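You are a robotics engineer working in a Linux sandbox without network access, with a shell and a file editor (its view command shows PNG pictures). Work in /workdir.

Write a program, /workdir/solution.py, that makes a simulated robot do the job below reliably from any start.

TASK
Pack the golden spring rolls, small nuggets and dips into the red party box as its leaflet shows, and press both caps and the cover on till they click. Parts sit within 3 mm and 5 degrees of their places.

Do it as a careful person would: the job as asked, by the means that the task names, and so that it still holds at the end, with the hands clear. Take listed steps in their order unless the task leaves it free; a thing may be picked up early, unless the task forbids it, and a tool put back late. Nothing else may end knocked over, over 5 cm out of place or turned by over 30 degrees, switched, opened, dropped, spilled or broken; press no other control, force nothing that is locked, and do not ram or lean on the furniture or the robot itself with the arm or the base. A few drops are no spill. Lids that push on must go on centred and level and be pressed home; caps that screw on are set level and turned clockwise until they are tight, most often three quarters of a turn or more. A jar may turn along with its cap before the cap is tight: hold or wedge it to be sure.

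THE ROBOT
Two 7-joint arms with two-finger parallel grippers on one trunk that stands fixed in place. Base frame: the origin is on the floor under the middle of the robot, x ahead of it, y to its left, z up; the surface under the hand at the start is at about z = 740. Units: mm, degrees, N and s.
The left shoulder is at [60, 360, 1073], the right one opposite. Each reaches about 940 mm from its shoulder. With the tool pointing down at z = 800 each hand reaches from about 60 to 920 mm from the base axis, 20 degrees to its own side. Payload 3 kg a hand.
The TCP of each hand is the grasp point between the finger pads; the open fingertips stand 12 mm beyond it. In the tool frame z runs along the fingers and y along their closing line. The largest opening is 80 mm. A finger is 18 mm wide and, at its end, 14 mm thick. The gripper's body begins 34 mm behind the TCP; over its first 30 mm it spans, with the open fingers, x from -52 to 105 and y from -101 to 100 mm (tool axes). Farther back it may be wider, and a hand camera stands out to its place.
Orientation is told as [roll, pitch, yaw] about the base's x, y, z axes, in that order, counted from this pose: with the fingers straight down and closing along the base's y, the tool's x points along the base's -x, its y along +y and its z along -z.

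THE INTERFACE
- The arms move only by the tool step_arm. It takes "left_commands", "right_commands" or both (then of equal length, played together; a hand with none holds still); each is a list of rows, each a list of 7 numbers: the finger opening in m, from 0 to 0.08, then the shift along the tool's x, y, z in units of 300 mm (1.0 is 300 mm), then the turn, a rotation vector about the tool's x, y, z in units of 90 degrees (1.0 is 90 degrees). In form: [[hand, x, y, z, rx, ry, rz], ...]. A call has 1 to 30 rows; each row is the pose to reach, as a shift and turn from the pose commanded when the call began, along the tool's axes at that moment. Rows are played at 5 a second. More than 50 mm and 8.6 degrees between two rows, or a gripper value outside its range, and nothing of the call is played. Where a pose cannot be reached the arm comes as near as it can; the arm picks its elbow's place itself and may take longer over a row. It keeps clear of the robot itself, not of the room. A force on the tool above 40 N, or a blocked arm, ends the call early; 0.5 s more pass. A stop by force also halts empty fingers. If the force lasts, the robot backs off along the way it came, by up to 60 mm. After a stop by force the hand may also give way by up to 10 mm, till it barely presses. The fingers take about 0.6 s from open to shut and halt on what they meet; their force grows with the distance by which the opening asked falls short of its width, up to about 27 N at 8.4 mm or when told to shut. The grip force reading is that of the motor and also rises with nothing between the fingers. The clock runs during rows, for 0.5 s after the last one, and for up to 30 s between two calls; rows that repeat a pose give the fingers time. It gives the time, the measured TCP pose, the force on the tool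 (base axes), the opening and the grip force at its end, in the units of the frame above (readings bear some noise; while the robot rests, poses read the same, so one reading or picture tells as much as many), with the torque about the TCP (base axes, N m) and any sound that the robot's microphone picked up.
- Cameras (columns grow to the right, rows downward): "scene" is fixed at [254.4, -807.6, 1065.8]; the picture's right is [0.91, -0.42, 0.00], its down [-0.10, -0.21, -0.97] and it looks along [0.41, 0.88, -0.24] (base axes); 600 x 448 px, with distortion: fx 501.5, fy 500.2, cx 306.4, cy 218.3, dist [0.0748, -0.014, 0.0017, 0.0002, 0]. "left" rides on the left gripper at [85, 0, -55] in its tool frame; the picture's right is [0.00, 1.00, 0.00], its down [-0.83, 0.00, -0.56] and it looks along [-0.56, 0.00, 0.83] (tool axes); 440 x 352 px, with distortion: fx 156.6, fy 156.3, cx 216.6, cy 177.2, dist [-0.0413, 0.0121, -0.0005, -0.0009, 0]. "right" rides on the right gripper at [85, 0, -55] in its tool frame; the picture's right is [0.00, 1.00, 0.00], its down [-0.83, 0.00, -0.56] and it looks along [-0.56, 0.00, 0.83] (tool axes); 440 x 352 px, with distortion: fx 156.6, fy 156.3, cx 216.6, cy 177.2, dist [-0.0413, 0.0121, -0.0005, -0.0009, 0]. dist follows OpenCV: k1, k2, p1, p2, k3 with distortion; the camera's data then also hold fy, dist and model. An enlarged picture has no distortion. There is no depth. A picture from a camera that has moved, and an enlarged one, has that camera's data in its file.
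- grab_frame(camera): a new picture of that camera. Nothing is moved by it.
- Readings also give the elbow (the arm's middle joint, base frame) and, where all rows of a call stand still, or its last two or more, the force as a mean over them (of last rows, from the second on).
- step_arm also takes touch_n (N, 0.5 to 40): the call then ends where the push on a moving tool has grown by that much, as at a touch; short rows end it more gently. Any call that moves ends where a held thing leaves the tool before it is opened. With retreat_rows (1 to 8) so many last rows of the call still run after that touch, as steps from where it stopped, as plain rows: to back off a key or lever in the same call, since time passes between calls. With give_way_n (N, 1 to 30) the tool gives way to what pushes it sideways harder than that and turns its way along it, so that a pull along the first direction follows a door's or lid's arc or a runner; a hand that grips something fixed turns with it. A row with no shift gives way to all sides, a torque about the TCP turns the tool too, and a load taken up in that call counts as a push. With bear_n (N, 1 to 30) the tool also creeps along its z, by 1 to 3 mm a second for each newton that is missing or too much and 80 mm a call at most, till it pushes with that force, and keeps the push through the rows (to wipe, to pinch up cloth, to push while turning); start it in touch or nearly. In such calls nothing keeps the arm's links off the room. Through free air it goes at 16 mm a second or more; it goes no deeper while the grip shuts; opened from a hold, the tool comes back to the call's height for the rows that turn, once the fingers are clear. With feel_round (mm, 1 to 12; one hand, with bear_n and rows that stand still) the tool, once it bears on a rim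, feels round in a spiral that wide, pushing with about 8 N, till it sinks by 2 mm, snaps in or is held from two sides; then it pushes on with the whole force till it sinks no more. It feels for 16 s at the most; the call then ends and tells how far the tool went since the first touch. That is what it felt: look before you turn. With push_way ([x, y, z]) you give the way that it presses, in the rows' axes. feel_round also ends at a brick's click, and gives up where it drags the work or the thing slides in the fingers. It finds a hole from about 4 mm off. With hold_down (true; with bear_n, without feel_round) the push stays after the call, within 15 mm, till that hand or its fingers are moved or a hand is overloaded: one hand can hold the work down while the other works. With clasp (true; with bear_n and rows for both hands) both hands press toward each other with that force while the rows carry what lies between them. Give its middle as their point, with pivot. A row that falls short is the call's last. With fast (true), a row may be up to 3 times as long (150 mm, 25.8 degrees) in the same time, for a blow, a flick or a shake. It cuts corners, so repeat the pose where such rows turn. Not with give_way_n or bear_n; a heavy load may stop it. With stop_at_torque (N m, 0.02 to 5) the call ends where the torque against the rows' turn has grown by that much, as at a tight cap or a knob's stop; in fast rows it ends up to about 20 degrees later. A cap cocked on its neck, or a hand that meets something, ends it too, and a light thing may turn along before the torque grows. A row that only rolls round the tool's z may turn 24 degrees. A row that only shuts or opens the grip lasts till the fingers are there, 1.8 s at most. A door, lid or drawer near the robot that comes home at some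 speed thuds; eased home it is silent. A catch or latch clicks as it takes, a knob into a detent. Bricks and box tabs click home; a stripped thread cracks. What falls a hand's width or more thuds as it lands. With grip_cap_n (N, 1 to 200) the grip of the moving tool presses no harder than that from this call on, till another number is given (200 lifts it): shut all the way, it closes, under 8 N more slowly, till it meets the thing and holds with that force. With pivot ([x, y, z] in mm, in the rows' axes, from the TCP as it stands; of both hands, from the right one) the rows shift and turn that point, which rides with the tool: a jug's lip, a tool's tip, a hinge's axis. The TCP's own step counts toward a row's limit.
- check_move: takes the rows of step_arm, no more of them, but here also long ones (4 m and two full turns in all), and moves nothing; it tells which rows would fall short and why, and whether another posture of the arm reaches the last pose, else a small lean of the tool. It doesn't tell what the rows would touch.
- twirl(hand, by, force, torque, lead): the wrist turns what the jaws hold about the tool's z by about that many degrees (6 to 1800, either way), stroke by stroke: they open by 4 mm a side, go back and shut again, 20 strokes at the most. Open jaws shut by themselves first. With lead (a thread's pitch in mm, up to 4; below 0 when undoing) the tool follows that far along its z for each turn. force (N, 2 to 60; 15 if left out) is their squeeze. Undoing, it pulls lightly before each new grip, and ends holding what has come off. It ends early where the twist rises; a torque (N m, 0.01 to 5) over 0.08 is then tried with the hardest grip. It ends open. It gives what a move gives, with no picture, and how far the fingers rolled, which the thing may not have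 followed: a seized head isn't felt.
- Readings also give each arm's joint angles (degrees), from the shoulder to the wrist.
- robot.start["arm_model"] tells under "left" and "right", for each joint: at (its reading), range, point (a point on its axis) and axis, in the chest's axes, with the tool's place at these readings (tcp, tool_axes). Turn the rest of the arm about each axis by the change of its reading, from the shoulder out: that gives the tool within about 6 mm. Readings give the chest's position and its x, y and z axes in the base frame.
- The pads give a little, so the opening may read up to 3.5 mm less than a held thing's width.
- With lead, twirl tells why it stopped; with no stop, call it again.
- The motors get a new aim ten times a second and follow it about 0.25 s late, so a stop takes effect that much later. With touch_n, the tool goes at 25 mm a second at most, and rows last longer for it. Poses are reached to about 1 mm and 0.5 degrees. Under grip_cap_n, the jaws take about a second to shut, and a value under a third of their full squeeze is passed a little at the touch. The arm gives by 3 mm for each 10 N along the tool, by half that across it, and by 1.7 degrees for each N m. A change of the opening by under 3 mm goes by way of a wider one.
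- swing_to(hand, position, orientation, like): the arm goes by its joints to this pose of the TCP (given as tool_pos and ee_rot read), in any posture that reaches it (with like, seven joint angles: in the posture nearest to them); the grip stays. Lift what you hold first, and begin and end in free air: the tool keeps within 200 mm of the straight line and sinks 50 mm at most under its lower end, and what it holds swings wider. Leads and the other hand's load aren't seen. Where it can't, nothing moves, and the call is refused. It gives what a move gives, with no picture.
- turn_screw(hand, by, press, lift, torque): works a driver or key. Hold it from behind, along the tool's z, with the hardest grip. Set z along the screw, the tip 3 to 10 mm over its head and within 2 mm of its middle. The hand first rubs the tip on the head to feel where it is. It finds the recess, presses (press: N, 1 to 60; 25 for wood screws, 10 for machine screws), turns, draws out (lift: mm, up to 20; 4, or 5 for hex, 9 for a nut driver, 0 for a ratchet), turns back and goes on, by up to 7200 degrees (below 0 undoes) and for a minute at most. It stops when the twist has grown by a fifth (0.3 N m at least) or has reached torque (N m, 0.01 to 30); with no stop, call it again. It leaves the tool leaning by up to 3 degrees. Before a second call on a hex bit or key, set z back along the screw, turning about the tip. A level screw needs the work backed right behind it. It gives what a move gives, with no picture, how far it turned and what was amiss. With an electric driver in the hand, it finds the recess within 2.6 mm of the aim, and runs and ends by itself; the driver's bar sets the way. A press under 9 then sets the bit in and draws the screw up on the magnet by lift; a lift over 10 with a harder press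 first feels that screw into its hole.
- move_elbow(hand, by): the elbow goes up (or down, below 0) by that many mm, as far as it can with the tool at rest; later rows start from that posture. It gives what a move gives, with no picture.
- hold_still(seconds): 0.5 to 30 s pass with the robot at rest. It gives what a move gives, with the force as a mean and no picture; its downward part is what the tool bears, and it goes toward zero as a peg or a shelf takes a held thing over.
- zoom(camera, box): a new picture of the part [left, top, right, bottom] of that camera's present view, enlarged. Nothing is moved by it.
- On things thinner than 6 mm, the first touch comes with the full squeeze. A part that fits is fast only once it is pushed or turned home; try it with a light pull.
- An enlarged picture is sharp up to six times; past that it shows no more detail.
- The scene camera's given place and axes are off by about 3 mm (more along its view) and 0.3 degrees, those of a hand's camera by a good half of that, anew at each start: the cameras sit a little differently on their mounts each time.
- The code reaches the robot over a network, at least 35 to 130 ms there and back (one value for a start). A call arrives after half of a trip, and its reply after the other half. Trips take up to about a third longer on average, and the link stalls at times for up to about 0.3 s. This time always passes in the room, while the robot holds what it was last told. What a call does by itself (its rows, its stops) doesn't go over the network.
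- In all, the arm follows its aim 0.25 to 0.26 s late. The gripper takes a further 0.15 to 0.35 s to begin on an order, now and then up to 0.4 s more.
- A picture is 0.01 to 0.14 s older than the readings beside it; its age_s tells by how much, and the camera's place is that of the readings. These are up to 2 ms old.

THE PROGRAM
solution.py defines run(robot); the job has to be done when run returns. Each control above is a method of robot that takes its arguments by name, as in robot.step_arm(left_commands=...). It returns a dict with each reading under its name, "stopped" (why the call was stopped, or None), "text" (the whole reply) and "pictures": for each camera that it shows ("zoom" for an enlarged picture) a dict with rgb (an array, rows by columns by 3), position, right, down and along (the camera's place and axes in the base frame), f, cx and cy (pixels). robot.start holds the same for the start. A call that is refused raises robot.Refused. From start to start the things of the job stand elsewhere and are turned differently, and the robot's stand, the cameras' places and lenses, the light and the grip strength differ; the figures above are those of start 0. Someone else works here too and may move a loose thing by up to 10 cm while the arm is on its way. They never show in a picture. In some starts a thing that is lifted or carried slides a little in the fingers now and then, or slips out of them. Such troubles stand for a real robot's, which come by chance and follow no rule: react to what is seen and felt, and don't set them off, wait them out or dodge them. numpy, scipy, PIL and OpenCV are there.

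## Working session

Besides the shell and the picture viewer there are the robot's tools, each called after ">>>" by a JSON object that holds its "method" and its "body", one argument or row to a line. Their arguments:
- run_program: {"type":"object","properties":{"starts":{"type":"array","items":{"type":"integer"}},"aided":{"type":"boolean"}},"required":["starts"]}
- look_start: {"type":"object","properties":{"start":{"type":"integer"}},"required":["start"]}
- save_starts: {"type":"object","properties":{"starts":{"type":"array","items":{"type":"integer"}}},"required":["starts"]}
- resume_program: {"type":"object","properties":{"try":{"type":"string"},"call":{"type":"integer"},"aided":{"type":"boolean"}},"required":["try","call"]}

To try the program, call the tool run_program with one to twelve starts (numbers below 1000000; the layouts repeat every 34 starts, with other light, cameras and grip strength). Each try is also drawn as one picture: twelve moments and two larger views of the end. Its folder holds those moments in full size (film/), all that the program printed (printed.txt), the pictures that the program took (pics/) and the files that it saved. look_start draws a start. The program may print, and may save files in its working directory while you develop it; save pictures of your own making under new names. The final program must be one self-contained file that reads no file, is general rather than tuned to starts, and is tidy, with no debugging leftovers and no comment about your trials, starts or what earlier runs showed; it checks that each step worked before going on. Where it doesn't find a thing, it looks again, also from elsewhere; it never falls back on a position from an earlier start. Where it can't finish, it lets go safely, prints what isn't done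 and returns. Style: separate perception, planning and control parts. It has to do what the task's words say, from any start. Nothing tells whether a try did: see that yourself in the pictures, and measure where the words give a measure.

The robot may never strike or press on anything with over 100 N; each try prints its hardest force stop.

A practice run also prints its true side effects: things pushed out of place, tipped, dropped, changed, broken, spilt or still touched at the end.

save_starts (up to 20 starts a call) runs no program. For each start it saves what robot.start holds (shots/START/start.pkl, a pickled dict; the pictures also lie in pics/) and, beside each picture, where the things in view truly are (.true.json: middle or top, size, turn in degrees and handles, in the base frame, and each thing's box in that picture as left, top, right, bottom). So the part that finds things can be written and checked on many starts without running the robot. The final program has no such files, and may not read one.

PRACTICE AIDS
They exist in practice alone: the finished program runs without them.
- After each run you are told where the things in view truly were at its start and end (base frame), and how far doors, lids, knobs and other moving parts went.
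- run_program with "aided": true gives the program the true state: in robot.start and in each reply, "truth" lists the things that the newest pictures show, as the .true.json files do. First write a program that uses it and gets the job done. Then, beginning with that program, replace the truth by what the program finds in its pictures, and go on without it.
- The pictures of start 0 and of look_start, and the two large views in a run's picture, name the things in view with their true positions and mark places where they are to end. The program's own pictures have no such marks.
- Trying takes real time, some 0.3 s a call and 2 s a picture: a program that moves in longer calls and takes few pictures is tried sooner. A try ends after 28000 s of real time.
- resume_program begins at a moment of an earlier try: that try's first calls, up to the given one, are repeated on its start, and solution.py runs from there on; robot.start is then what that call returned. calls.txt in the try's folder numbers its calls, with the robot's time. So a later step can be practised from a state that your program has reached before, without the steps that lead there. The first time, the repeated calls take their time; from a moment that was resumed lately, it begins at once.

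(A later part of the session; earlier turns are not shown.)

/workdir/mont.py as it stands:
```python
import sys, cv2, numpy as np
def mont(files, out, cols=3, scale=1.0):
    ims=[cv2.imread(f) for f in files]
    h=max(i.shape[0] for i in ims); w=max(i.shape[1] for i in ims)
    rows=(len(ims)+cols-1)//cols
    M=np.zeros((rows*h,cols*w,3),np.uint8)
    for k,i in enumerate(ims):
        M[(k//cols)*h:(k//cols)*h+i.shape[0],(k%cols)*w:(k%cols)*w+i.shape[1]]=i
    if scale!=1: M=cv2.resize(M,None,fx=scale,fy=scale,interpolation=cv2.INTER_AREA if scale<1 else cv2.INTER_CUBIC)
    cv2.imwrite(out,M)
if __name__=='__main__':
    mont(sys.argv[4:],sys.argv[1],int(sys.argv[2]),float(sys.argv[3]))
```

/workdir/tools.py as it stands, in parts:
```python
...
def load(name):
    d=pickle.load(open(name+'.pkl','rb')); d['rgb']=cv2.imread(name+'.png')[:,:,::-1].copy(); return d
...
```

```bash
cd /workdir; ls; cat mk.sh; wc -l src/*; cat src/a_head.py src/b_view.py
```

```text
__pycache__
ba.py
base.py
leaf.py
mk.sh
mont.py
pics
runs
shots
solution.py
src
start0
t_cal.py
tools.py
viz
#!/bin/bash
cd /workdir; cat src/[a-h]_*.py > solution.py; for f in "$@"; do cat src/$f.py >> solution.py; done; python3 -m py_compile solution.py
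   78 src/a_head.py
  163 src/b_view.py
   32 src/dev.py
   73 src/exp1.py
   81 src/f_hand.py
  427 total
"""Packs the party box as its leaflet shows: dividers, rack, rolls, nuggets, dips, caps, cover.

Lengths are in mm, angles in degrees, forces in N. Poses are 4 x 4 matrices in the base frame.
"""
from collections import namedtuple

import cv2
import numpy as np
from scipy.ndimage import map_coordinates
from scipy.spatial.transform import Rotation

# =====================================================================================
# Geometry
# =====================================================================================

TABLE = 740.0
TIP = 12.0  # the fingertips stand this far beyond the TCP


def pose(x=0.0, y=0.0, z=0.0, yaw=0.0):
    c, s = np.cos(np.radians(yaw)), np.sin(np.radians(yaw))
    return np.array([[c, -s, 0, x], [s, c, 0, y], [0, 0, 1, z], [0, 0, 0, 1.0]])


def twist(step):
    """Pose from a shift and a rotation vector."""
    out = np.eye(4)
    out[:3, :3] = cv2.Rodrigues(np.radians(np.asarray(step[3:6], float)))[0]
    out[:3, 3] = step[:3]
    return out


def untwist(T):
    return np.r_[T[:3, 3], Rotation.from_matrix(T[:3, :3]).as_rotvec(degrees=True)]


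inv = np.linalg.inv
DOWN = np.diag([-1.0, 1.0, -1.0, 1.0])  # the tool's axes when the fingers point down


def tool_at(x, y, z, yaw=0.0, pitch=0.0, roll=0.0):
    """Tool pose with the fingers down; at yaw 0 the camera is on the robot's side."""
    return pose(x, y, z, yaw) @ twist([0, 0, 0, 0, pitch, 0]) @ twist([0, 0, 0, roll, 0, 0]) @ DOWN


def apply(T, points):
    return np.asarray(points, float) @ T[:3, :3].T + T[:3, 3]


def wrap(angle, period=360.0):
    return (angle + period / 2) % period - period / 2


def yaw_of(T):
    """Heading of a part, taken from its y axis; it holds for a tool pointing down, too."""
    return float(np.degrees(np.arctan2(-T[0, 1], T[1, 1])))


def tilt_of(T):
    return float(np.degrees(np.arccos(np.clip(abs(T[2, 2]), 0, 1))))


def shifted(T, dx=0.0, dy=0.0, dz=0.0):
    return pose(dx, dy, dz) @ T


def at_height(T, z):
    return shifted(T, dz=z - T[2, 3])


def apart(a, b):
    """Level distance between two poses."""
    return float(np.hypot(*(a[:2, 3] - b[:2, 3])))


def unit(v):
    return v / (np.linalg.norm(v, axis=-1, keepdims=True) + 1e-12)


# =====================================================================================
# Perception: pictures and edge fitting
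# =====================================================================================

MOUNT = np.array([[0, -0.8272, -0.5619, 85], [1, 0, 0, 0], [0, -0.5619, 0.8272, -55], [0, 0, 0, 1.0]])


class View:
    """A picture of a hand camera with the tool pose at which it was taken."""

    def __init__(self, picture, tool, mount, gap):
        self.rgb = np.asarray(picture["rgb"], np.float32)
        self.f = np.array([picture["f"], picture.get("fy", picture["f"])])
        self.centre = np.array([picture["cx"], picture["cy"]])
        self.dist = picture.get("dist")
        self.tool, self.gap = tool, gap
        self.camera = tool @ mount
        self.eye = self.camera[:3, 3]
        self.channels = {}

    def project(self, points, camera=None):
        camera = self.camera if camera is None else camera
        local = (np.asarray(points, float) - camera[:3, 3]) @ camera[:3, :3]
        depth = np.maximum(local[..., 2], 1e-3)
        x, y = np.clip(local[..., 0] / depth, -3, 3), np.clip(local[..., 1] / depth, -3, 3)
        if self.dist is not None:
            k1, k2, p1, p2, k3 = self.dist
            r2 = x * x + y * y
            gain = 1 + r2 * (k1 + r2 * (k2 + r2 * k3))
            x, y = (x * gain + 2 * p1 * x * y + p2 * (r2 + 2 * x * x),
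                    y * gain + p1 * (r2 + 2 * y * y) + 2 * p2 * x * y)
        return np.stack([x, y], -1) * self.f + self.centre

    def channel(self, name):
        if name not in self.channels:
            self.channels[name] = cv2.GaussianBlur(CHANNELS[name](*cv2.split(self.rgb)), (0, 0), 0.6)
        return self.channels[name]

    def sees(self, points):
        """Which points lie in the picture and are not hidden by the hand's own body or fingers."""
        uv = self.project(points)
        height, width = self.rgb.shape[:2]
        inside = (uv > 2).all(-1) & (uv[..., 0] < width - 3) & (uv[..., 1] < height - 3)
        to_tool = inv(self.tool)
        eye = apply(to_tool, self.eye)
        ray = apply(to_tool, points) - eye
        inside &= ray[..., 2] > -0.27 * ray[..., 0]
        for face in (12.0, 0.0, -12.0):
            share = (face - eye[0]) / np.minimum(ray[..., 0], -1e-6)
            side = abs(eye[1] + share * ray[..., 1]) - self.gap / 2
            z = eye[2] + share * ray[..., 2]
            thick = np.interp(z, [-22, -5, 0], [28, 18, 16.5])
            hollow = np.interp(z, [-22, -7, -6], [8, 5, -1.5])
            inside &= ~((share < 1) & (z < TIP + 1.5) & (side > hollow) & (side < thick))
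        return inside


CHANNELS = {
    "red": lambda r, g, b: r,
}

# Points on a part's edge, the edge's direction there, and the side on which a channel is higher.
Edge = namedtuple("Edge", "points along high channel")
Fit = namedtuple("Fit", "pose support spread")


def line_edge(start, end, high, channel, pitch=3.0):
    start, end = np.array(start, float), np.array(end, float)
    count = max(2, int(np.linalg.norm(end - start) / pitch))
    points = np.linspace(start, end, count)
    return Edge(points, np.tile(unit(end - start), (count, 1)), np.tile(np.array(high, float), (count, 1)), channel)


def find_edge(view, edge, T, reach):
    """Searches across a projected edge; gives the points that show, their pixels, normals and strength."""
    world = apply(T, edge.points)
    keep = view.sees(world)
    world = world[keep]
    uv = view.project(world)
    along = unit(view.project(world + 0.3 * edge.along[keep] @ T[:3, :3].T) - uv)
    normal = np.stack([along[:, 1], -along[:, 0]], 1)
    across = ((view.project(world + 0.3 * edge.high[keep] @ T[:3, :3].T) - uv) * normal).sum(1)
    normal *= np.where(across < 0, -1, 1)[:, None]
    pixels_per_mm = view.f[0] / np.maximum((world - view.eye) @ view.camera[:3, 2], 20)
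    span = np.maximum(reach * pixels_per_mm, 1.5)
    steps = np.arange(-span.max(initial=2) - 2, span.max(initial=2) + 2.01, 0.5)
    samples = uv[:, None] + steps[None, :, None] * normal[:, None]
    profile = map_coordinates(view.channel(edge.channel), [samples[..., 1], samples[..., 0]], order=1, mode="nearest")
    slope, steps = profile[:, 2:] - profile[:, :-2], steps[1:-1]
    nearness = np.where(abs(steps) <= span[:, None], 1 - 0.4 * (steps / span[:, None]) ** 2, 0)
    best = (slope * nearness).argmax(1)
    strength = slope[np.arange(len(best)), best]
    weight = np.clip(slope - 0.6 * strength[:, None], 0, None) * (abs(steps - steps[best][:, None]) < 2.1)
    offset = (weight * steps).sum(1) / (weight.sum(1) + 1e-9)
    return edge.points[keep], uv + offset[:, None] * normal, normal / pixels_per_mm[:, None], strength


def find_edges(view, edges, T, reach):
    """Clear edge points of a part in one view, and the number of points that were looked for."""
    found = [find_edge(view, edge, T, reach) for edge in edges]
    clear = [f[3] > max(3.0, 0.25 * np.percentile(f[3], 75)) if len(f[3]) else np.zeros(0, bool) for f in found]
    points, pixels, normals = (np.concatenate([f[k][c] for f, c in zip(found, clear)]) for k in range(3))
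    return points, pixels, normals, sum(len(c) for c in clear)


def solve(residuals, x, sigma, scale):
    """Robust Gauss-Newton with a prior of the given widths about zero; gives x and its uncertainty."""
    x, free = x.copy(), np.flatnonzero(sigma)
    prior = (0.6 / sigma[free]) ** 2
    for _ in range(5):
        r = residuals(x)
        J = np.stack([(residuals(x + 0.02 * np.eye(len(x))[k]) - r) / 0.02 for k in free], 1)
        weighted = J / (1 + (r / scale) ** 2)[:, None]
        H = weighted.T @ J + np.diag(prior)
        x[free] -= np.linalg.solve(H, weighted.T @ r + prior * x[free])
    spread = np.zeros(len(x))
    spread[free] = 0.6 * np.sqrt(np.diag(inv(H)))
    return x, spread


def fit_part(views, edges_of, start, sigma, reaches=(6, 3, 1.5), tolerance=0.7):
    """Moves a part's model, within the freedoms that sigma leaves, onto the edges in the pictures."""
    x, sigma = np.zeros(6), np.array(sigma, float)
    for reach in reaches:
        T = start @ twist(x)
        found = [find_edges(view, edges_of(apply(inv(T), view.eye)), T, reach) for view in views]

        def residuals(x):
            T = start @ twist(x)
            return np.concatenate([((view.project(apply(T, points)) - pixels) * normals).sum(1)
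                                   for view, (points, pixels, normals, _) in zip(views, found)])

        x, spread = solve(residuals, x, sigma, max(0.25 * reach, 0.5 * tolerance))
    support = (abs(residuals(x)) < tolerance).sum() / max(sum(f[3] for f in found), 20)
    return Fit(start @ twist(x), support, spread)


def box_edges(eye):
    """The rim's inner edge, from the black inside to the red rim."""
    return ([line_edge((-140, s * 85, 52), (140, s * 85, 52), (0, s, 0), "red") for s in (-1, 1)]
            + [line_edge((s * 150, -75, 52), (s * 150, 75, 52), (s, 0, 0), "red") for s in (-1, 1)])


def calibrate(views, box):
    """Finds how a camera sits on its hand, from views of the box taken at different headings."""
    x = np.zeros(12)
    sigma = np.array([20, 20, 0.1, 0, 0, 10, 2, 2, 4, 0.25, 0.25, 0.25])
    for reach in (9, 5, 2.5, 1.5):
        for view in views:
            view.camera = view.tool @ MOUNT @ twist(x[6:])
            view.eye = view.camera[:3, 3]
        found = [find_edges(view, box_edges(None), box @ twist(x), reach) for view in views]

        def residuals(x):
            T, mount = box @ twist(x), MOUNT @ twist(x[6:])
            return np.concatenate([((view.project(apply(T, points), view.tool @ mount) - pixels) * normals).sum(1)
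                                   for view, (points, pixels, normals, _) in zip(views, found)])

        x, spread = solve(residuals, x, sigma, max(0.25 * reach, 0.4))
    support = (abs(residuals(x)) < 0.8).sum() / max(sum(f[3] for f in found), 20)
    return MOUNT @ twist(x[6:]), Fit(box @ twist(x), support, spread[:6])
```

```bash
cd /workdir; cat src/f_hand.py src/dev.py src/exp1.py; cat tools.py
```

```text
# =====================================================================================
# Control
# =====================================================================================


class Hand:
    """One arm with its gripper and camera."""

    def __init__(self, robot, side):
        self.robot, self.side = robot, side
        self.mount = MOUNT
        self.read(robot.start)
        self.aim = self.pose  # the commanded pose, from which a call's rows count
        self.opening = min(self.gap, 80.0)

    def read(self, reply):
        self.reply = reply
        self.pose = np.eye(4)
        self.pose[:3, :3] = Rotation.from_euler("xyz", reply[self.side + "_ee_rot"], degrees=True).as_matrix()
        self.pose = shifted(self.pose @ DOWN, *reply[self.side + "_tool_pos"])
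        self.gap = reply[self.side + "_finger_gap"]
        self.force = np.array(reply[self.side + "_force"])

    def row(self, goal):
        step = untwist(inv(self.aim) @ goal)
        return [self.opening / 1000, *(step[:3] / 300).tolist(), *(step[3:] / 90).tolist()]

    def play(self, path, **options):
        """Plays up to 30 poses; tells whether the arm went through to the last one."""
        self.read(self.robot.step_arm(**{self.side + "_commands": [self.row(p) for p in path]}, **options))
        through = not self.reply["stopped"] and "out of reach" not in self.reply["text"]
        self.aim = path[-1] if through and "bear_n" not in options else self.pose
        return through

    def move(self, *goals, step=40.0, opening=None, rest=1, **options):
        """Goes through the goals in straight lines, at most `step` mm a row."""
        if opening is not None:
            self.opening = float(np.clip(opening, 0, 80))
        path, here = [], self.aim
        for goal in goals:
            change = untwist(inv(here) @ goal)
            count = int(max(np.linalg.norm(change[:3]) / step, np.linalg.norm(change[3:]) / 8.0)) + 1
            path += [here @ twist(change * k / count) for k in range(1, count + 1)]
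            here = goal
        path += [here] * rest
        while path:
            size = 30
            while np.linalg.norm(untwist(inv(self.aim) @ path[:size][-1])[3:]) > 170:
                size -= 1
            if not self.play(path[:size], **options):
                return False
            path = path[size:]
        return True

    def settle(self, goal, within=0.45):
        """Takes out what is left of the arm's error at a goal in free air."""
        for _ in range(4):
            error = untwist(inv(self.pose) @ goal)
            if np.linalg.norm(error[:2]) < within and abs(error[2]) < 2 * within and np.linalg.norm(error[3:]) < 0.4:
                break
            self.aim = goal @ twist(-0.8 * error)
            self.move(goal)
        self.aim = self.pose if np.linalg.norm(untwist(inv(self.pose) @ self.aim)[:3]) > 2 else self.aim

    def fingers(self, opening, **options):
        self.move(opening=opening, rest=4, **options)
        return self.gap

    def look(self, at=None, zoom=1.0):
        """A picture, enlarged about a point if one is given."""
        if at is None:
            picture = self.robot.grab_frame(camera=self.side)["pictures"][self.side]
        else:
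            whole = View(self.robot.start["pictures"][self.side], self.pose, self.mount, self.gap)
            size = np.array(whole.rgb.shape[1::-1])
            middle = np.clip(whole.project(at), size / zoom / 2, size - size / zoom / 2)
            box = np.round(np.r_[middle - size / zoom / 2, middle + size / zoom / 2]).astype(int).tolist()
            picture = self.robot.zoom(camera=self.side, box=box)["pictures"]["zoom"]
        return View(picture, self.pose, self.mount, self.gap)


# ---- development harness
import pickle as _pk, time as _time
np.set_printoptions(precision=1, suppress=True, linewidth=200)
DEV = dict(n=0, tag='', truth=[], t=0, call=0)
_logf = open('log.txt', 'w')
def log(*a):
    print('[%d %.0f]' % (DEV['call'], DEV['t']), *a, file=_logf); _logf.flush()
class Spy:
    def __init__(s, r): s._r = r; s.start = r.start; s.Refused = r.Refused; DEV['truth'] = r.start.get('truth', [])
    def __getattr__(s, n):
        f = getattr(s._r, n)
        def g(**k):
            r = f(**k); DEV['call'] += 1
            DEV['t'] = r.get('t', DEV['t'])
            if r.get('pictures'): DEV['truth'] = r.get('truth', []); DEV['pic'] = list(r['pictures'].values())[0]
            if n != 'check_move':
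                odd = [l for l in r['text'].split('\n') if not l.startswith(('left_', 'right_', 'chest', 't: ', 'left joints', 'right joints', 'stops so far', 'taken', 'truth')) and ' times; it has' not in l]
                if odd: log('   !', n, [o[:170] for o in odd])
            return r
        return g
_look = Hand.look
def _look2(self, *a, **k):
    v = _look(self, *a, **k); DEV['n'] += 1; v.name = 'v%03d' % DEV['n']
    pic = {k: x for k, x in DEV['pic'].items() if k != 'rgb'}
    _pk.dump(dict(pic=pic, tool=v.tool, mount=self.mount, gap=v.gap, side=self.side, tag=DEV['tag'], truth=DEV['truth'], call=DEV['call']), open(v.name + '.pkl', 'wb'))
    cv2.imwrite(v.name + '.png', DEV['pic']['rgb'][:, :, ::-1])
    return v
Hand.look = _look2
def tpose(t): return pose(*t['centre'], t['yaw'])
def truths(name): return [t for t in DEV['truth'] if name in t['name']]
def p4(T): return np.r_[T[:3, 3], yaw_of(T)].round(1)
def run(robot):
    robot = Spy(robot)
    L, R = Hand(robot, 'left'), Hand(robot, 'right')
    T0 = list(DEV['truth'])
    get = lambda n: [tpose(t) for t in T0 if n in t['name']]
    S = dict(box=at_height(get('party box')[0], 740))
    PARK = dict(left=tool_at(430, 450, 1000), right=tool_at(430, -450, 1000))
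    def other(h): return R if h is L else L
    def use(h):
        o = other(h)
        if apart(o.pose, PARK[o.side]) > 20: o.move(at_height(o.aim, max(900, o.aim[2, 3])), PARK[o.side])
    def over(x, y, z, yaw=90, **k): return S['box'] @ tool_at(x, y, z, yaw, **k)
    for h in (R, L):
        use(h); views = []; DEV['tag'] = 'cal'
        for g in (over(0, 30, 190), over(-20, 0, 230, 10), over(20, 0, 230, 170)):
            h.move(g, rest=2); views.append(h.look())
        h.mount, f = calibrate(views, S['box']); S['box'] = at_height(f.pose, 740)
        log(h.side, untwist(inv(MOUNT) @ h.mount), p4(f.pose), f.support)
    def seebox(h):
        v = h.look(); f = fit_part([v], box_edges, S['box'], [10, 10, 0, 0, 0, 5])
        log('box', p4(f.pose), round(f.support, 2), f.spread * 10, v.name); S['box'] = f.pose
    def report(name, near):
        c = [t for t in truths(name)]
        if not c: log('  no truth', name); return
        t = min(c, key=lambda t: np.linalg.norm(np.array(t['centre']) - near[:3, 3]))
        log('  TRUTH', name, 'rel', p4(inv(near) @ tpose(t)), 'tilt', t['tilt'], t['size'], t['centre'])
        return tpose(t)
    def err(h, g): return untwist(inv(g) @ h.pose)
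    def pick(h, name, g, opening, force):
        use(h); DEV['tag'] = 'pre ' + name
        h.move(at_height(h.aim, max(h.aim[2, 3], 860)), at_height(g, 860), opening=80, rest=2)
        h.look(); h.look(g[:3, 3], 2.5)
        h.move(shifted(g, dz=25), opening=opening); e0 = err(h, shifted(g, dz=25)); h.move(g, step=8); log('pick', name, e0, err(h, g), h.force)
        h.fingers(0, grip_cap_n=force); h.fingers(0); log('  grip', h.gap, h.force)
        h.move(shifted(g, dz=20), step=10); h.move(at_height(g, 860)); log('  lifted', h.gap)
        DEV['tag'] = 'held ' + name; h.look(); report(name, h.pose @ DOWN)
    def hover(h, name, goal):
        g = at_height(S['box'] @ goal, 860); h.move(g, rest=2); DEV['tag'] = 'hover ' + name; seebox(h); report(name, h.pose @ DOWN); h.look(h.pose[:3, 3], 2); log('  gap', h.gap)
    def after(h, name, place):
        h.move(at_height(h.aim, 860)); h.move(opening=80, rest=3); DEV['tag'] = 'after ' + name
        h.look((S['box'] @ place)[:3, 3], 2.5); seebox(h); return report(name, S['box'] @ place)
    for x, d in zip((84, -32), sorted(get('divider'), key=lambda p: p[1, 3])):
        pick(L, 'divider', tool_at(*d[:2, 3], 787, yaw_of(d) + 90), 14, 20)
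        goal = tool_at(x, 0, 44, 90); hover(L, 'divider', goal); g = S['box'] @ goal
        L.move(shifted(g, dz=53)); e0 = err(L, shifted(g, dz=53)); L.settle(shifted(g, dz=53)); log('  settle', e0, err(L, shifted(g, dz=53)))
        L.move(shifted(g, dz=-2), step=3, touch_n=4); log('  down', err(L, g), L.force)
        L.fingers(14); after(L, 'divider', pose(x, 0, 25))
    d = get('rack')[0]
    pick(L, 'rack', d @ tool_at(0, 0, 9, 90), 66, 15)
    goal = tool_at(-92, 0, 21, 90); hover(L, 'rack', goal); g = S['box'] @ goal
    L.move(shifted(g, dz=40)); L.settle(shifted(g, dz=40))
    L.move(shifted(g, dz=-2), step=3, touch_n=3); log('  down', err(L, g), L.force)
    L.fingers(59); after(L, 'rack', pose(-92, 0, 12))
    for (h, y, off), d in zip(((L, 57, -2), (L, 19, 0), (R, -57, 2), (R, -19, 0)), sorted(get('roll')[1:], key=lambda p: -p[1, 3])):
        pick(h, 'spring', tool_at(*d[:2, 3], 764, yaw_of(d)), 40, 8)
        goal = tool_at(-92, y + off, 47, 0); hover(h, 'spring', goal); g = S['box'] @ goal
        h.move(shifted(g, dz=25)); h.move(g, step=5, touch_n=3); e0 = err(h, g); h.settle(g); log('  down', e0, err(h, g), h.force)
        h.fingers(32); log('  open', h.gap, h.force); after(h, 'spring', pose(-92, y, 22.5))
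    cells = [(x, y) for y in (56.7, 0, -56.7) for x in (-2, 54)]
    for (x, y), d in zip(cells, get('nugget')):
        h = R
        pick(h, 'nugget', tool_at(*d[:2, 3], 763.5, yaw_of(d)), 52, 8)
        goal = tool_at(x, y, 60.5, 90); hover(h, 'nugget', goal); g = S['box'] @ goal
        h.move(shifted(g, dz=25)); h.move(g, step=5, touch_n=3); e0 = err(h, g); h.settle(g); log('  down', e0, err(h, g), h.force)
        h.fingers(46); log('  open', h.gap, h.force); after(h, 'nugget', pose(x, y, 13.5, 90))
    for name, y in (('mustard', 42.5), ('chili', -42.5)):
        d = get(name)[0]; h = R
        pick(h, name, tool_at(*d[:2, 3], 776, yaw_of(S['box']) + 90), 62, 8)
        goal = tool_at(118, y, 47, 180); hover(h, name, goal); g = S['box'] @ goal
        h.move(shifted(g, dz=25)); h.move(g, step=5, touch_n=3); e0 = err(h, g); h.settle(g); log('  down', e0, err(h, g), h.force)
        h.fingers(53); log('  open', h.gap, h.force); after(h, name, pose(118, y, 19))
    DEV['tag'] = 'caps'; R.move(tool_at(740, -160, 880), rest=2); R.look(); R.look([830, -160, 745], 2.5); log(truths('cap'))
    use(L); DEV['tag'] = 'cover'; L.move(tool_at(670, 490, 900), rest=2); L.look(); L.look([670, 490, 745], 2); log(truths('cover'))
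from base import *
def load(name):
    d=pickle.load(open(name+'.pkl','rb')); d['rgb']=cv2.imread(name+'.png')[:,:,::-1].copy(); return d
def loadj(name):
    d=json.load(open(name+'.json')); d={k:(np.array(v) if isinstance(v,list) else v) for k,v in d.items()}; d['rgb']=cv2.imread(name+'.png')[:,:,::-1].copy(); return d
def plane(pic,o,ex,ey,ur,vr,s):
    us=np.arange(ur[0],ur[1],1/s); vs=np.arange(vr[1],vr[0],-1/s)
    U,V=np.meshgrid(us,vs); P=np.asarray(o)+U[...,None]*ex+V[...,None]*ey
    uv=project(pic,P.reshape(-1,3)).reshape(*U.shape,2).astype(np.float32)
    return cv2.remap(pic['rgb'],uv[...,0],uv[...,1],cv2.INTER_CUBIC)
def grid(im,ur,vr,s,step=10):
    im=im.copy(); ov=im.copy()
    for u in range(int(np.ceil(ur[0]/step))*step,int(ur[1]),step):
        x=int(round((u-ur[0])*s)); cv2.line(ov,(x,0),(x,im.shape[0]),(0,255,255),1)
    for v in range(int(np.ceil(vr[0]/step))*step,int(vr[1]),step):
        y=int(round((vr[1]-v)*s)); cv2.line(ov,(0,y),(im.shape[1],y),(0,255,255),1)
    im=cv2.addWeighted(im,.75,ov,.25,0)
    for u in range(int(np.ceil(ur[0]/step))*step,int(ur[1]),step):
        x=int(round((u-ur[0])*s)); cv2.putText(im,str(u),(x+1,10),0,.33,(0,255,0),1)
    for v in range(int(np.ceil(vr[0]/step))*step,int(vr[1]),step):
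        y=int(round((vr[1]-v)*s)); cv2.putText(im,str(v),(1,y-1),0,.33,(0,255,0),1)
    return im
def axes(yaw):
    a=np.radians(yaw); return np.array([np.cos(a),np.sin(a),0]),np.array([-np.sin(a),np.cos(a),0])
def top(pics,o,yaw,ur,vr,s,g=True):
    ex,ey=axes(yaw); out=None
    for p in pics:
        im=plane(p,o,ex,ey,ur,vr,s)
        if out is None: out=im
        else:
            m=cv2.erode((im.sum(2)>0).astype(np.uint8),np.ones((9,9)))>0; out[m]=im[m]
    return grid(out,ur,vr,s) if g else out
def wr(f,im): cv2.imwrite(f,np.ascontiguousarray(im[:,:,::-1]))
def fix(p,x):
    p=dict(p); C=np.c_[p['right'],p['down'],p['along']]
    p['position']=p['position']+C@np.array(x[:3]); C=C@Rot.from_rotvec(x[3:6],degrees=True).as_matrix()
    p['right'],p['down'],p['along']=C.T; return p
X0L=[-1.764,-0.829,5.96,0.091,0.103,0.064]; X0R=[0.503,1.489,2.445,0.336,0.141,0.176]
```

View /workdir/start0/pics/000_scene.png

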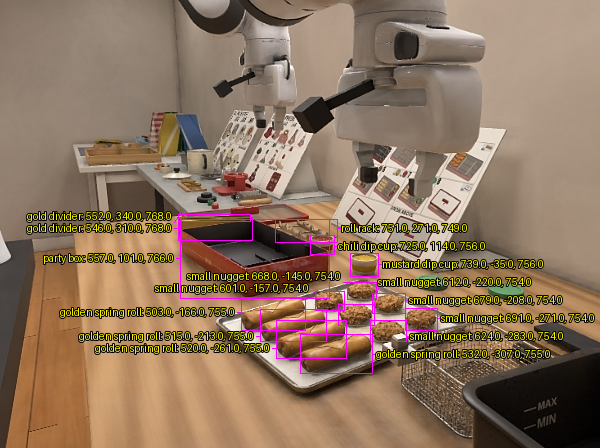

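```bash
cd /workdir; ls runs runs/008_start0 | head -60; cat runs/008_start0/log.txt | tail -40; ls shots/1 shots/1/pics; cat shots/1/pics/000_left.true.json | head -c 2500; cat base.py
```

```text
runs:
002_start1
003_start0
004_start0
005_start0
006_start0
007_start0
007_start1
007_start2
008_start0

runs/008_start0:
calls.txt
film
film.png
log.txt
pics
printed.txt
solution.py
v001.pkl
v001.png
v002.pkl
v002.png
v003.pkl
v003.png
v004.pkl
v004.png
v005.pkl
v005.png
v006.pkl
v006.png
v007.pkl
v007.png
v008.pkl
v008.png
v009.pkl
v009.png
v010.pkl
v010.png
v011.pkl
v011.png
v012.pkl
v012.png
v013.pkl
v013.png
v014.pkl
v014.png
v015.pkl
v015.png
v016.pkl
v016.png
v017.pkl
v017.png
v018.pkl
v018.png
v019.pkl
v019.png
v020.pkl
v020.png
v021.pkl
[281 352] pick nugget [ 1.5 -0.4 -0.6 -0.2 -0.5  0.2] [ 1.  -0.2 -0.7 -0.1 -0.3  0.3] [ 0.2 -1.1 -0.1]
[283 356]   grip 37.8 [ 0.7 -0.3  0.3]
[285 358]   lifted 37.8
[286 358]   TRUTH nugget rel [ 2.9 -0.2 -9.7 -0.7] tilt 0 [49.0, 38.0, 21.0] [692.0, -272.0, 850.0]
[288 361] box [557.7 100.7 740.  -82. ] 0.71 [1.3 0.8 0.  0.  0.  0.5] v094
[288 361]   TRUTH nugget rel [ 2.3  0.2 -9.8 -0.8] tilt 0 [49.0, 38.0, 21.0] [509.0, 39.0, 850.0]
[289 361]   gap 37.8
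[295 368]   down [ 1.  -0.1  0.   0.  -0.4  0.2] [-0.   0.7  0.3  0.1  0.3  0.2] [ 0.3  0.9 -0.6]
[296 370]   open 46.5 [-0.5  0.3 -0.6]
[300 373] box [557.8 102.2 740.  -82. ] 0.73 [1.6 0.7 0.  0.  0.  0.5] v097
[300 373]   TRUTH nugget rel [ 1.7 -1.1  0.5 -1. ] tilt 0 [49.0, 38.0, 21.0] [511.0, 40.0, 754.0]
[305 378] pick mustard [ 0.2  0.5  0.4  0.3  0.1 -0.3] [ 0.2  0.8  0.6  0.3  0.1 -0.2] [-0.6  0.3 -0.3]
[307 382]   grip 49.6 [0.3 0.9 1.1]
[309 385]   lifted 49.6
[310 385]   TRUTH mustard rel [  -0.6    0.1  -18.8 -125.3] tilt 0 [51.0, 51.0, 32.0] [738.0, -34.0, 841.0]
[312 388] box [557.4 100.7 740.  -82.3] 0.64 [1.  0.9 0.  0.  0.  0.5] v101
[312 388]   TRUTH mustard rel [   0.1    0.4  -18.7 -125. ] tilt 1 [51.0, 51.0, 32.0] [616.0, -8.0, 841.0]
[313 388]   gap 49.6
[316 392]   down [-0.8 -0.2  1.  -0.3  0.  -0.3] [ 0.3 -0.1  0.3  0.1  0.3  0.2] [-0.8 -0.3 -0.1]
[317 394]   open 52.5 [ 0.7  0.  -0.3]
[321 396] box [557.9 101.3 740.  -82.1] 0.65 [1.1 0.8 0.  0.  0.  0.5] v104
[321 396]   TRUTH mustard rel [ 1.2 -0.4  1.  54.1] tilt 0 [51.0, 51.0, 32.0] [616.0, -11.0, 760.0]
[322 400]    ! step_arm ['right hand out of reach, approached as far as the arm can: row 13 (row 13: the arm is stretched; short by 9.0 mm and 4.0 degrees)']
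[325 402]    ! step_arm ['right hand out of reach, approached as far as the arm can: row 1 (row 1: the arm is stretched; short by 20.0 mm and 1.0 degrees)']
[326 403]    ! step_arm ['right hand out of reach, approached as far as the arm can: row 3 (row 3: the arm is stretched; short by 9.0 mm and 0.0 degrees)']
[326 403] pick chili [  7.5  -5.4 -49.7   0.1  -0.2  -3.4] [  7.9  -6.1 -60.7   0.1  -0.3  -2.4] [ 0.4  0.2 -0.1]
[328 411]   grip 0.5 [ 0.   0.4 -0.6]
[329 412]    ! step_arm ['right hand out of reach, approached as far as the arm can: row 2 (row 2: the arm is stretched; short by 9.0 mm and 1.0 degrees)']
[330 412]    ! step_arm ['right hand out of reach, approached as far as the arm can: row 1 (row 1: the arm is stretched; short by 22.0 mm and 2.0 degrees)']
[330 412]   lifted 0.5
[331 412]   TRUTH chili rel [  7.2   5.1 -82.1 -91.3] tilt 0 [51.0, 51.0, 32.0] [725.0, 114.0, 756.0]
[333 416] box [559.  100.7 740.  -82.4] 0.67 [1.2 0.9 0.  0.  0.  0.7] v108
[333 416]   TRUTH chili rel [ 106.3 -210.1 -104.8 -179.9] tilt 0 [51.0, 51.0, 32.0] [725.0, 114.0, 756.0]
[334 416]   gap 0.5
[340 423]   down [-0.7  0.4 -0.6 -0.1 -0.3  0.2] [ 0.3 -0.3 -0.4  0.  -0.1  0. ] [ 0.1 -0.2 -0.1]
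[341 425]   open 53.0 [0.1 0.1 0.7]
[345 428] box [557.3 100.6 740.  -82. ] 0.63 [1.  0.7 0.  0.  0.  0.5] v111
[345 428]   TRUTH chili rel [-107.8  210.5   -3.    -0. ] tilt 0 [51.0, 51.0, 32.0] [725.0, 114.0, 756.0]
[348 432] []
[352 437] []
shots/1:
pics
start.pkl

shots/1/pics:
000_left.json
000_left.png
000_left.true.json
000_right.json
000_right.png
000_right.true.json
000_scene.json
000_scene.png
000_scene.true.json
{"time_s": 0.0, "things": [{"name": "party box", "centre": [608.0, 131.0, 766.0], "size": [306.0, 176.0, 52.0], "yaw": -89.0, "tilt": 0, "foot_top_z": [740.0, 792.0], "box": [110, 139, 269, 216]}, {"name": "gold divider", "centre": [618.0, 343.0, 768.0], "size": [4.0, 169.0, 44.0], "yaw": -90.0, "tilt": 0, "foot_top_z": [746.0, 790.0], "box": [274, 148, 299, 216]}, {"name": "gold divider", "centre": [618.0, 313.0, 768.0], "size": [4.0, 169.0, 44.0], "yaw": -90.0, "tilt": 0, "foot_top_z": [746.0, 790.0], "box": [263, 148, 285, 216]}, {"name": "roll rack", "centre": [775.0, 178.0, 749.0], "size": [109.0, 156.0, 18.0], "yaw": -1.0, "tilt": 0, "foot_top_z": [740.0, 758.0], "box": [188, 214, 242, 233]}, {"name": "golden spring roll", "centre": [577.0, -112.0, 755.0], "size": [99.0, 29.0, 23.0], "yaw": 2.0, "tilt": 0, "foot_top_z": [744.0, 767.0], "box": [70, 146, 104, 187]}, {"name": "golden spring roll", "centre": [579.0, -160.0, 755.0], "size": [99.0, 29.0, 23.0], "yaw": -3.0, "tilt": 0, "foot_top_z": [744.0, 767.0], "box": [51, 147, 84, 186]}, {"name": "golden spring roll", "centre": [576.0, -208.0, 755.0], "size": [99.0, 29.0, 23.0], "yaw": 1.0, "tilt": 0, "foot_top_z": [744.0, 767.0], "box": [25, 146, 67, 186]}, {"name": "golden spring roll", "centre": [578.0, -256.0, 755.0], "size": [99.0, 29.0, 23.0], "yaw": -4.0, "tilt": 0, "foot_top_z": [744.0, 767.0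], "box": [5, 148, 46, 186]}, {"name": "small nugget", "centre": [675.0, -122.0, 754.0], "size": [49.0, 38.0, 21.0], "yaw": 7.0, "tilt": 0, "foot_top_z": [744.0, 765.0], "box": [93, 190, 112, 206]}, {"name": "small nugget", "centre": [674.0, -186.0, 754.0], "size": [49.0, 38.0, 21.0], "yaw": -11.0, "tilt": 0, "foot_top_z": [744.0, 765.0], "box": [69, 190, 88, 206]}, {"name": "small nugget", "centre": [673.0, -250.0, 754.0], "size": [49.0, 38.0, 21.0], "yaw": 3.0, "tilt": 0, "foot_top_z": [744.0, 765.0], "box": [45, 190, 67, 205]}, {"name": "small nugget", "centre": [743.0, -123.0, 754.0], "size": [49.0, 38.0, 21.0], "yaw": -7.0, "tilt": 0, "foot_top_z": [744.0, 765.0], "box": [103, 210, 119, 223]}, {"name": "small nugget", "centre": [742.0, -187.0, 754.0], "size": [49.0, 38.0, 21.0], "yaw": 11.0, "tilt": 0, "foot_top_z": [744.0, 765.0], "box": [82, 209, 100, 223]}, {"name": "small nugget", "centre": [741.0, -251.0, 754.0], "size": [49.0, 38.0, 21.0], "yaw": -4.0, "tilt": 0, "foot_top_z": [744.0, 765.0], "box": [59, 208, 76, 222]}, {"name": "chili dip cup", "centre": [764.0, 43.0, 756.0], "size": [51.0, 51.0import numpy as np, cv2, pickle, json
from scipy.spatial.transform import Rotation as Rot
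R0=np.diag([-1.,1.,-1.])
def rpy2R(rpy): return Rot.from_euler('xyz',rpy,degrees=True).as_matrix()@R0
def R2rpy(R): return Rot.from_matrix(R@R0).as_euler('xyz',degrees=True)
class Arm:
    def __init__(s,robot,side):
        s.r=robot; s.side=side; s.take(robot.start); s.gap=min(80,s.width)
    def take(s,r):
        s.last=r; k=s.side
        s.p=np.array(r[k+'_tool_pos'],float); s.R=rpy2R(r[k+'_ee_rot']); s.width=r[k+'_finger_gap']; s.F=np.array(r[k+'_force']); s.T=np.array(r[k+'_wrist_torque']); s.gf=r[k+'_gripper_force']
    def rows(s,poses):
        out=[]
        for p,R,g in poses:
            d=s.R.T@(np.asarray(p,float)-s.p)/300
            rv=Rot.from_matrix(s.R.T@R).as_rotvec(degrees=True)/90
            out.append([g/1000,*map(float,d),*map(float,rv)])
        return out
    def go(s,p=None,R=None,gap=None,step=40,astep=7.5,hold=0,tag=None,**kw):
        p=s.p.copy() if p is None else np.asarray(p,float); R=s.R if R is None else R; gap=s.gap if gap is None else gap
        while True:
            rv=Rot.from_matrix(s.R.T@R).as_rotvec(degrees=True)
            n=max(1,int(np.ceil(max(np.linalg.norm(p-s.p)/step,np.linalg.norm(rv)/astep))))
            poses=[(s.p+(p-s.p)*k/n,s.R@Rot.from_rotvec(rv*k/n,degrees=True).as_matrix(),gap) for k in range(1,n+1)]
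            poses+= [poses[-1]]*hold
            r=s.r.step_arm(**{s.side+'_commands':s.rows(poses[:30])},**kw)
            s.take(r); s.gap=gap
            if r['stopped'] or n<=30 or np.linalg.norm(poses[29][0]-s.p)>5: break
        e=s.p-p; er=Rot.from_matrix(s.R@R.T).as_rotvec(degrees=True)
        extra={k:v for k,v in r.items() if not k.startswith(('left','right','chest')) and k not in('t','text','pictures','truth','stopped')}
        odd=[l for l in r['text'].split('\n') if not l.startswith(('left_','right_','chest','t: ','left joints','right joints'))]
        if tag or odd or r['stopped']: print('%s %s t=%.1f p'%(s.side[0],tag,r['t']),s.p,'e',e.round(1),er.round(1),'F',s.F,'T',s.T,'w',s.width,'gf',s.gf,odd)
        return r
    def rel(s,d,**kw): return s.go(s.p+np.array(d,float),**kw)
    def still(s,t=0.5,tag=None):
        r=s.r.hold_still(seconds=t); s.take(r)
        if tag: print(tag,s.p,'F',s.F,'T',s.T,'w',s.width,'gf',s.gf)
        return r
def Y(yaw,pitch=0,roll=0): return rpy2R([roll,pitch,yaw])
def project(pic,P):
    P=np.atleast_2d(P)-np.array(pic['position'])
    z=P@pic['along']; x=P@pic['right']/z; y=P@pic['down']/z
    d=pic.get('dist')
    if d is not None:
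        k1,k2,p1,p2,k3=d; r2=x*x+y*y; g=1+k1*r2+k2*r2*r2+k3*r2**3
        x,y=x*g+2*p1*x*y+p2*(r2+2*x*x), y*g+p1*(r2+2*y*y)+2*p2*x*y
    return np.c_[pic['cx']+pic['f']*x,pic['cy']+pic.get('fy',pic['f'])*y]
N=[0]
def save(pic,name,extra=None):
    cv2.imwrite(name+'.png',pic['rgb'][:,:,::-1])
    d={k:v for k,v in pic.items() if k!='rgb'}; d['extra']=extra
    pickle.dump(d,open(name+'.pkl','wb'))
def zoom_at(robot,cam,P,mag,pic):
    u,v=project(pic,P)[0]
    H,W=pic['rgb'].shape[:2]; w,h=W/mag,H/mag
    u=min(max(u,w/2),W-w/2); v=min(max(v,h/2),H-h/2)
    return robot.zoom(camera=cam,box=[int(round(x)) for x in (u-w/2,v-h/2,u+w/2,v+h/2)])['pictures']['zoom']
def grab(robot,cam): return robot.grab_frame(camera=cam)['pictures'][cam]
```

```bash
cd /workdir; sed -n 312,330p runs/008_start0/calls.txt | cut -c1-160; python3 - <<'E'
import pickle,json
for n in ('v112','v113','v114','v115'):
    d=pickle.load(open('runs/008_start0/'+n+'.pkl','rb')); print(n,d['tag'],[(t['name'],t['centre'],t['size'],t['yaw']) for t in d['truth']][-6:])
import glob
for f in sorted(glob.glob('shots/*/pics/*.true.json')):
    for t in json.load(open(f))['things']:
        if 'cap' in t['name'] or 'cover' in t['name']: print(f,t)
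E
python3 mont.py viz/m.png 2 2 runs/008_start0/v11[2-5].png
```

```text
312 388.1 s grab_frame
313 388.3 s zoom
314 389.5 s step_arm
315 391.4 s step_arm
316 392.4 s step_arm
317 393.7 s step_arm
318 394.9 s step_arm
319 396.5 s step_arm
320 396.5 s zoom
321 396.6 s grab_frame
322 399.9 s step_arm
323 400.0 s grab_frame
324 400.1 s zoom
325 401.5 s step_arm
326 403.2 s step_arm
327 409.3 s step_arm
328 410.7 s step_arm
329 411.6 s step_arm
330 412.4 s step_arm
v112 caps [('small nugget', [558.0, 103.0, 754.0], [49.0, 38.0, 21.0], 8.0), ('small nugget', [567.0, 48.0, 754.0], [49.0, 38.0, 21.0], 7.0), ('small nugget', [503.0, 96.0, 754.0], [49.0, 38.0, 21.0], 5.0), ('small nugget', [511.0, 40.0, 754.0], [49.0, 38.0, 21.0], 7.0), ('chili dip cup', [725.0, 114.0, 756.0], [51.0, 51.0, 32.0], -82.0), ('mustard dip cup', [616.0, -11.0, 760.0], [51.0, 51.0, 32.0], -28.0)]
v113 caps [('small nugget', [558.0, 103.0, 754.0], [49.0, 38.0, 21.0], 8.0), ('small nugget', [567.0, 48.0, 754.0], [49.0, 38.0, 21.0], 7.0), ('small nugget', [503.0, 96.0, 754.0], [49.0, 38.0, 21.0], 5.0), ('small nugget', [511.0, 40.0, 754.0], [49.0, 38.0, 21.0], 7.0), ('chili dip cup', [725.0, 114.0, 756.0], [51.0, 51.0, 32.0], -82.0), ('mustard dip cup', [616.0, -11.0, 760.0], [51.0, 51.0, 32.0], -28.0)]
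v114 cover [('small nugget', [558.0, 103.0, 754.0], [49.0, 38.0, 21.0], 8.0), ('small nugget', [567.0, 48.0, 754.0], [49.0, 38.0, 21.0], 7.0), ('small nugget', [503.0, 96.0, 754.0], [49.0, 38.0, 21.0], 5.0), ('small nugget', [511.0, 40.0, 754.0], [49.0, 38.0, 21.0], 7.0), ('chili dip cup', [725.0, 114.0, 756.0], [51.0, 51.0, 32.0], -82.0), ('mustard dip cup', [616.0, -11.0, 760.0], [51.0, 51.0, 32.0], -28.0)]
v115 cover [('small nugget', [558.0, 103.0, 754.0], [49.0, 38.0, 21.0], 8.0), ('small nugget', [567.0, 48.0, 754.0], [49.0, 38.0, 21.0], 7.0), ('small nugget', [503.0, 96.0, 754.0], [49.0, 38.0, 21.0], 5.0), ('small nugget', [511.0, 40.0, 754.0], [49.0, 38.0, 21.0], 7.0), ('chili dip cup', [725.0, 114.0, 756.0], [51.0, 51.0, 32.0], -82.0), ('mustard dip cup', [616.0, -11.0, 760.0], [51.0, 51.0, 32.0], -28.0)]
```

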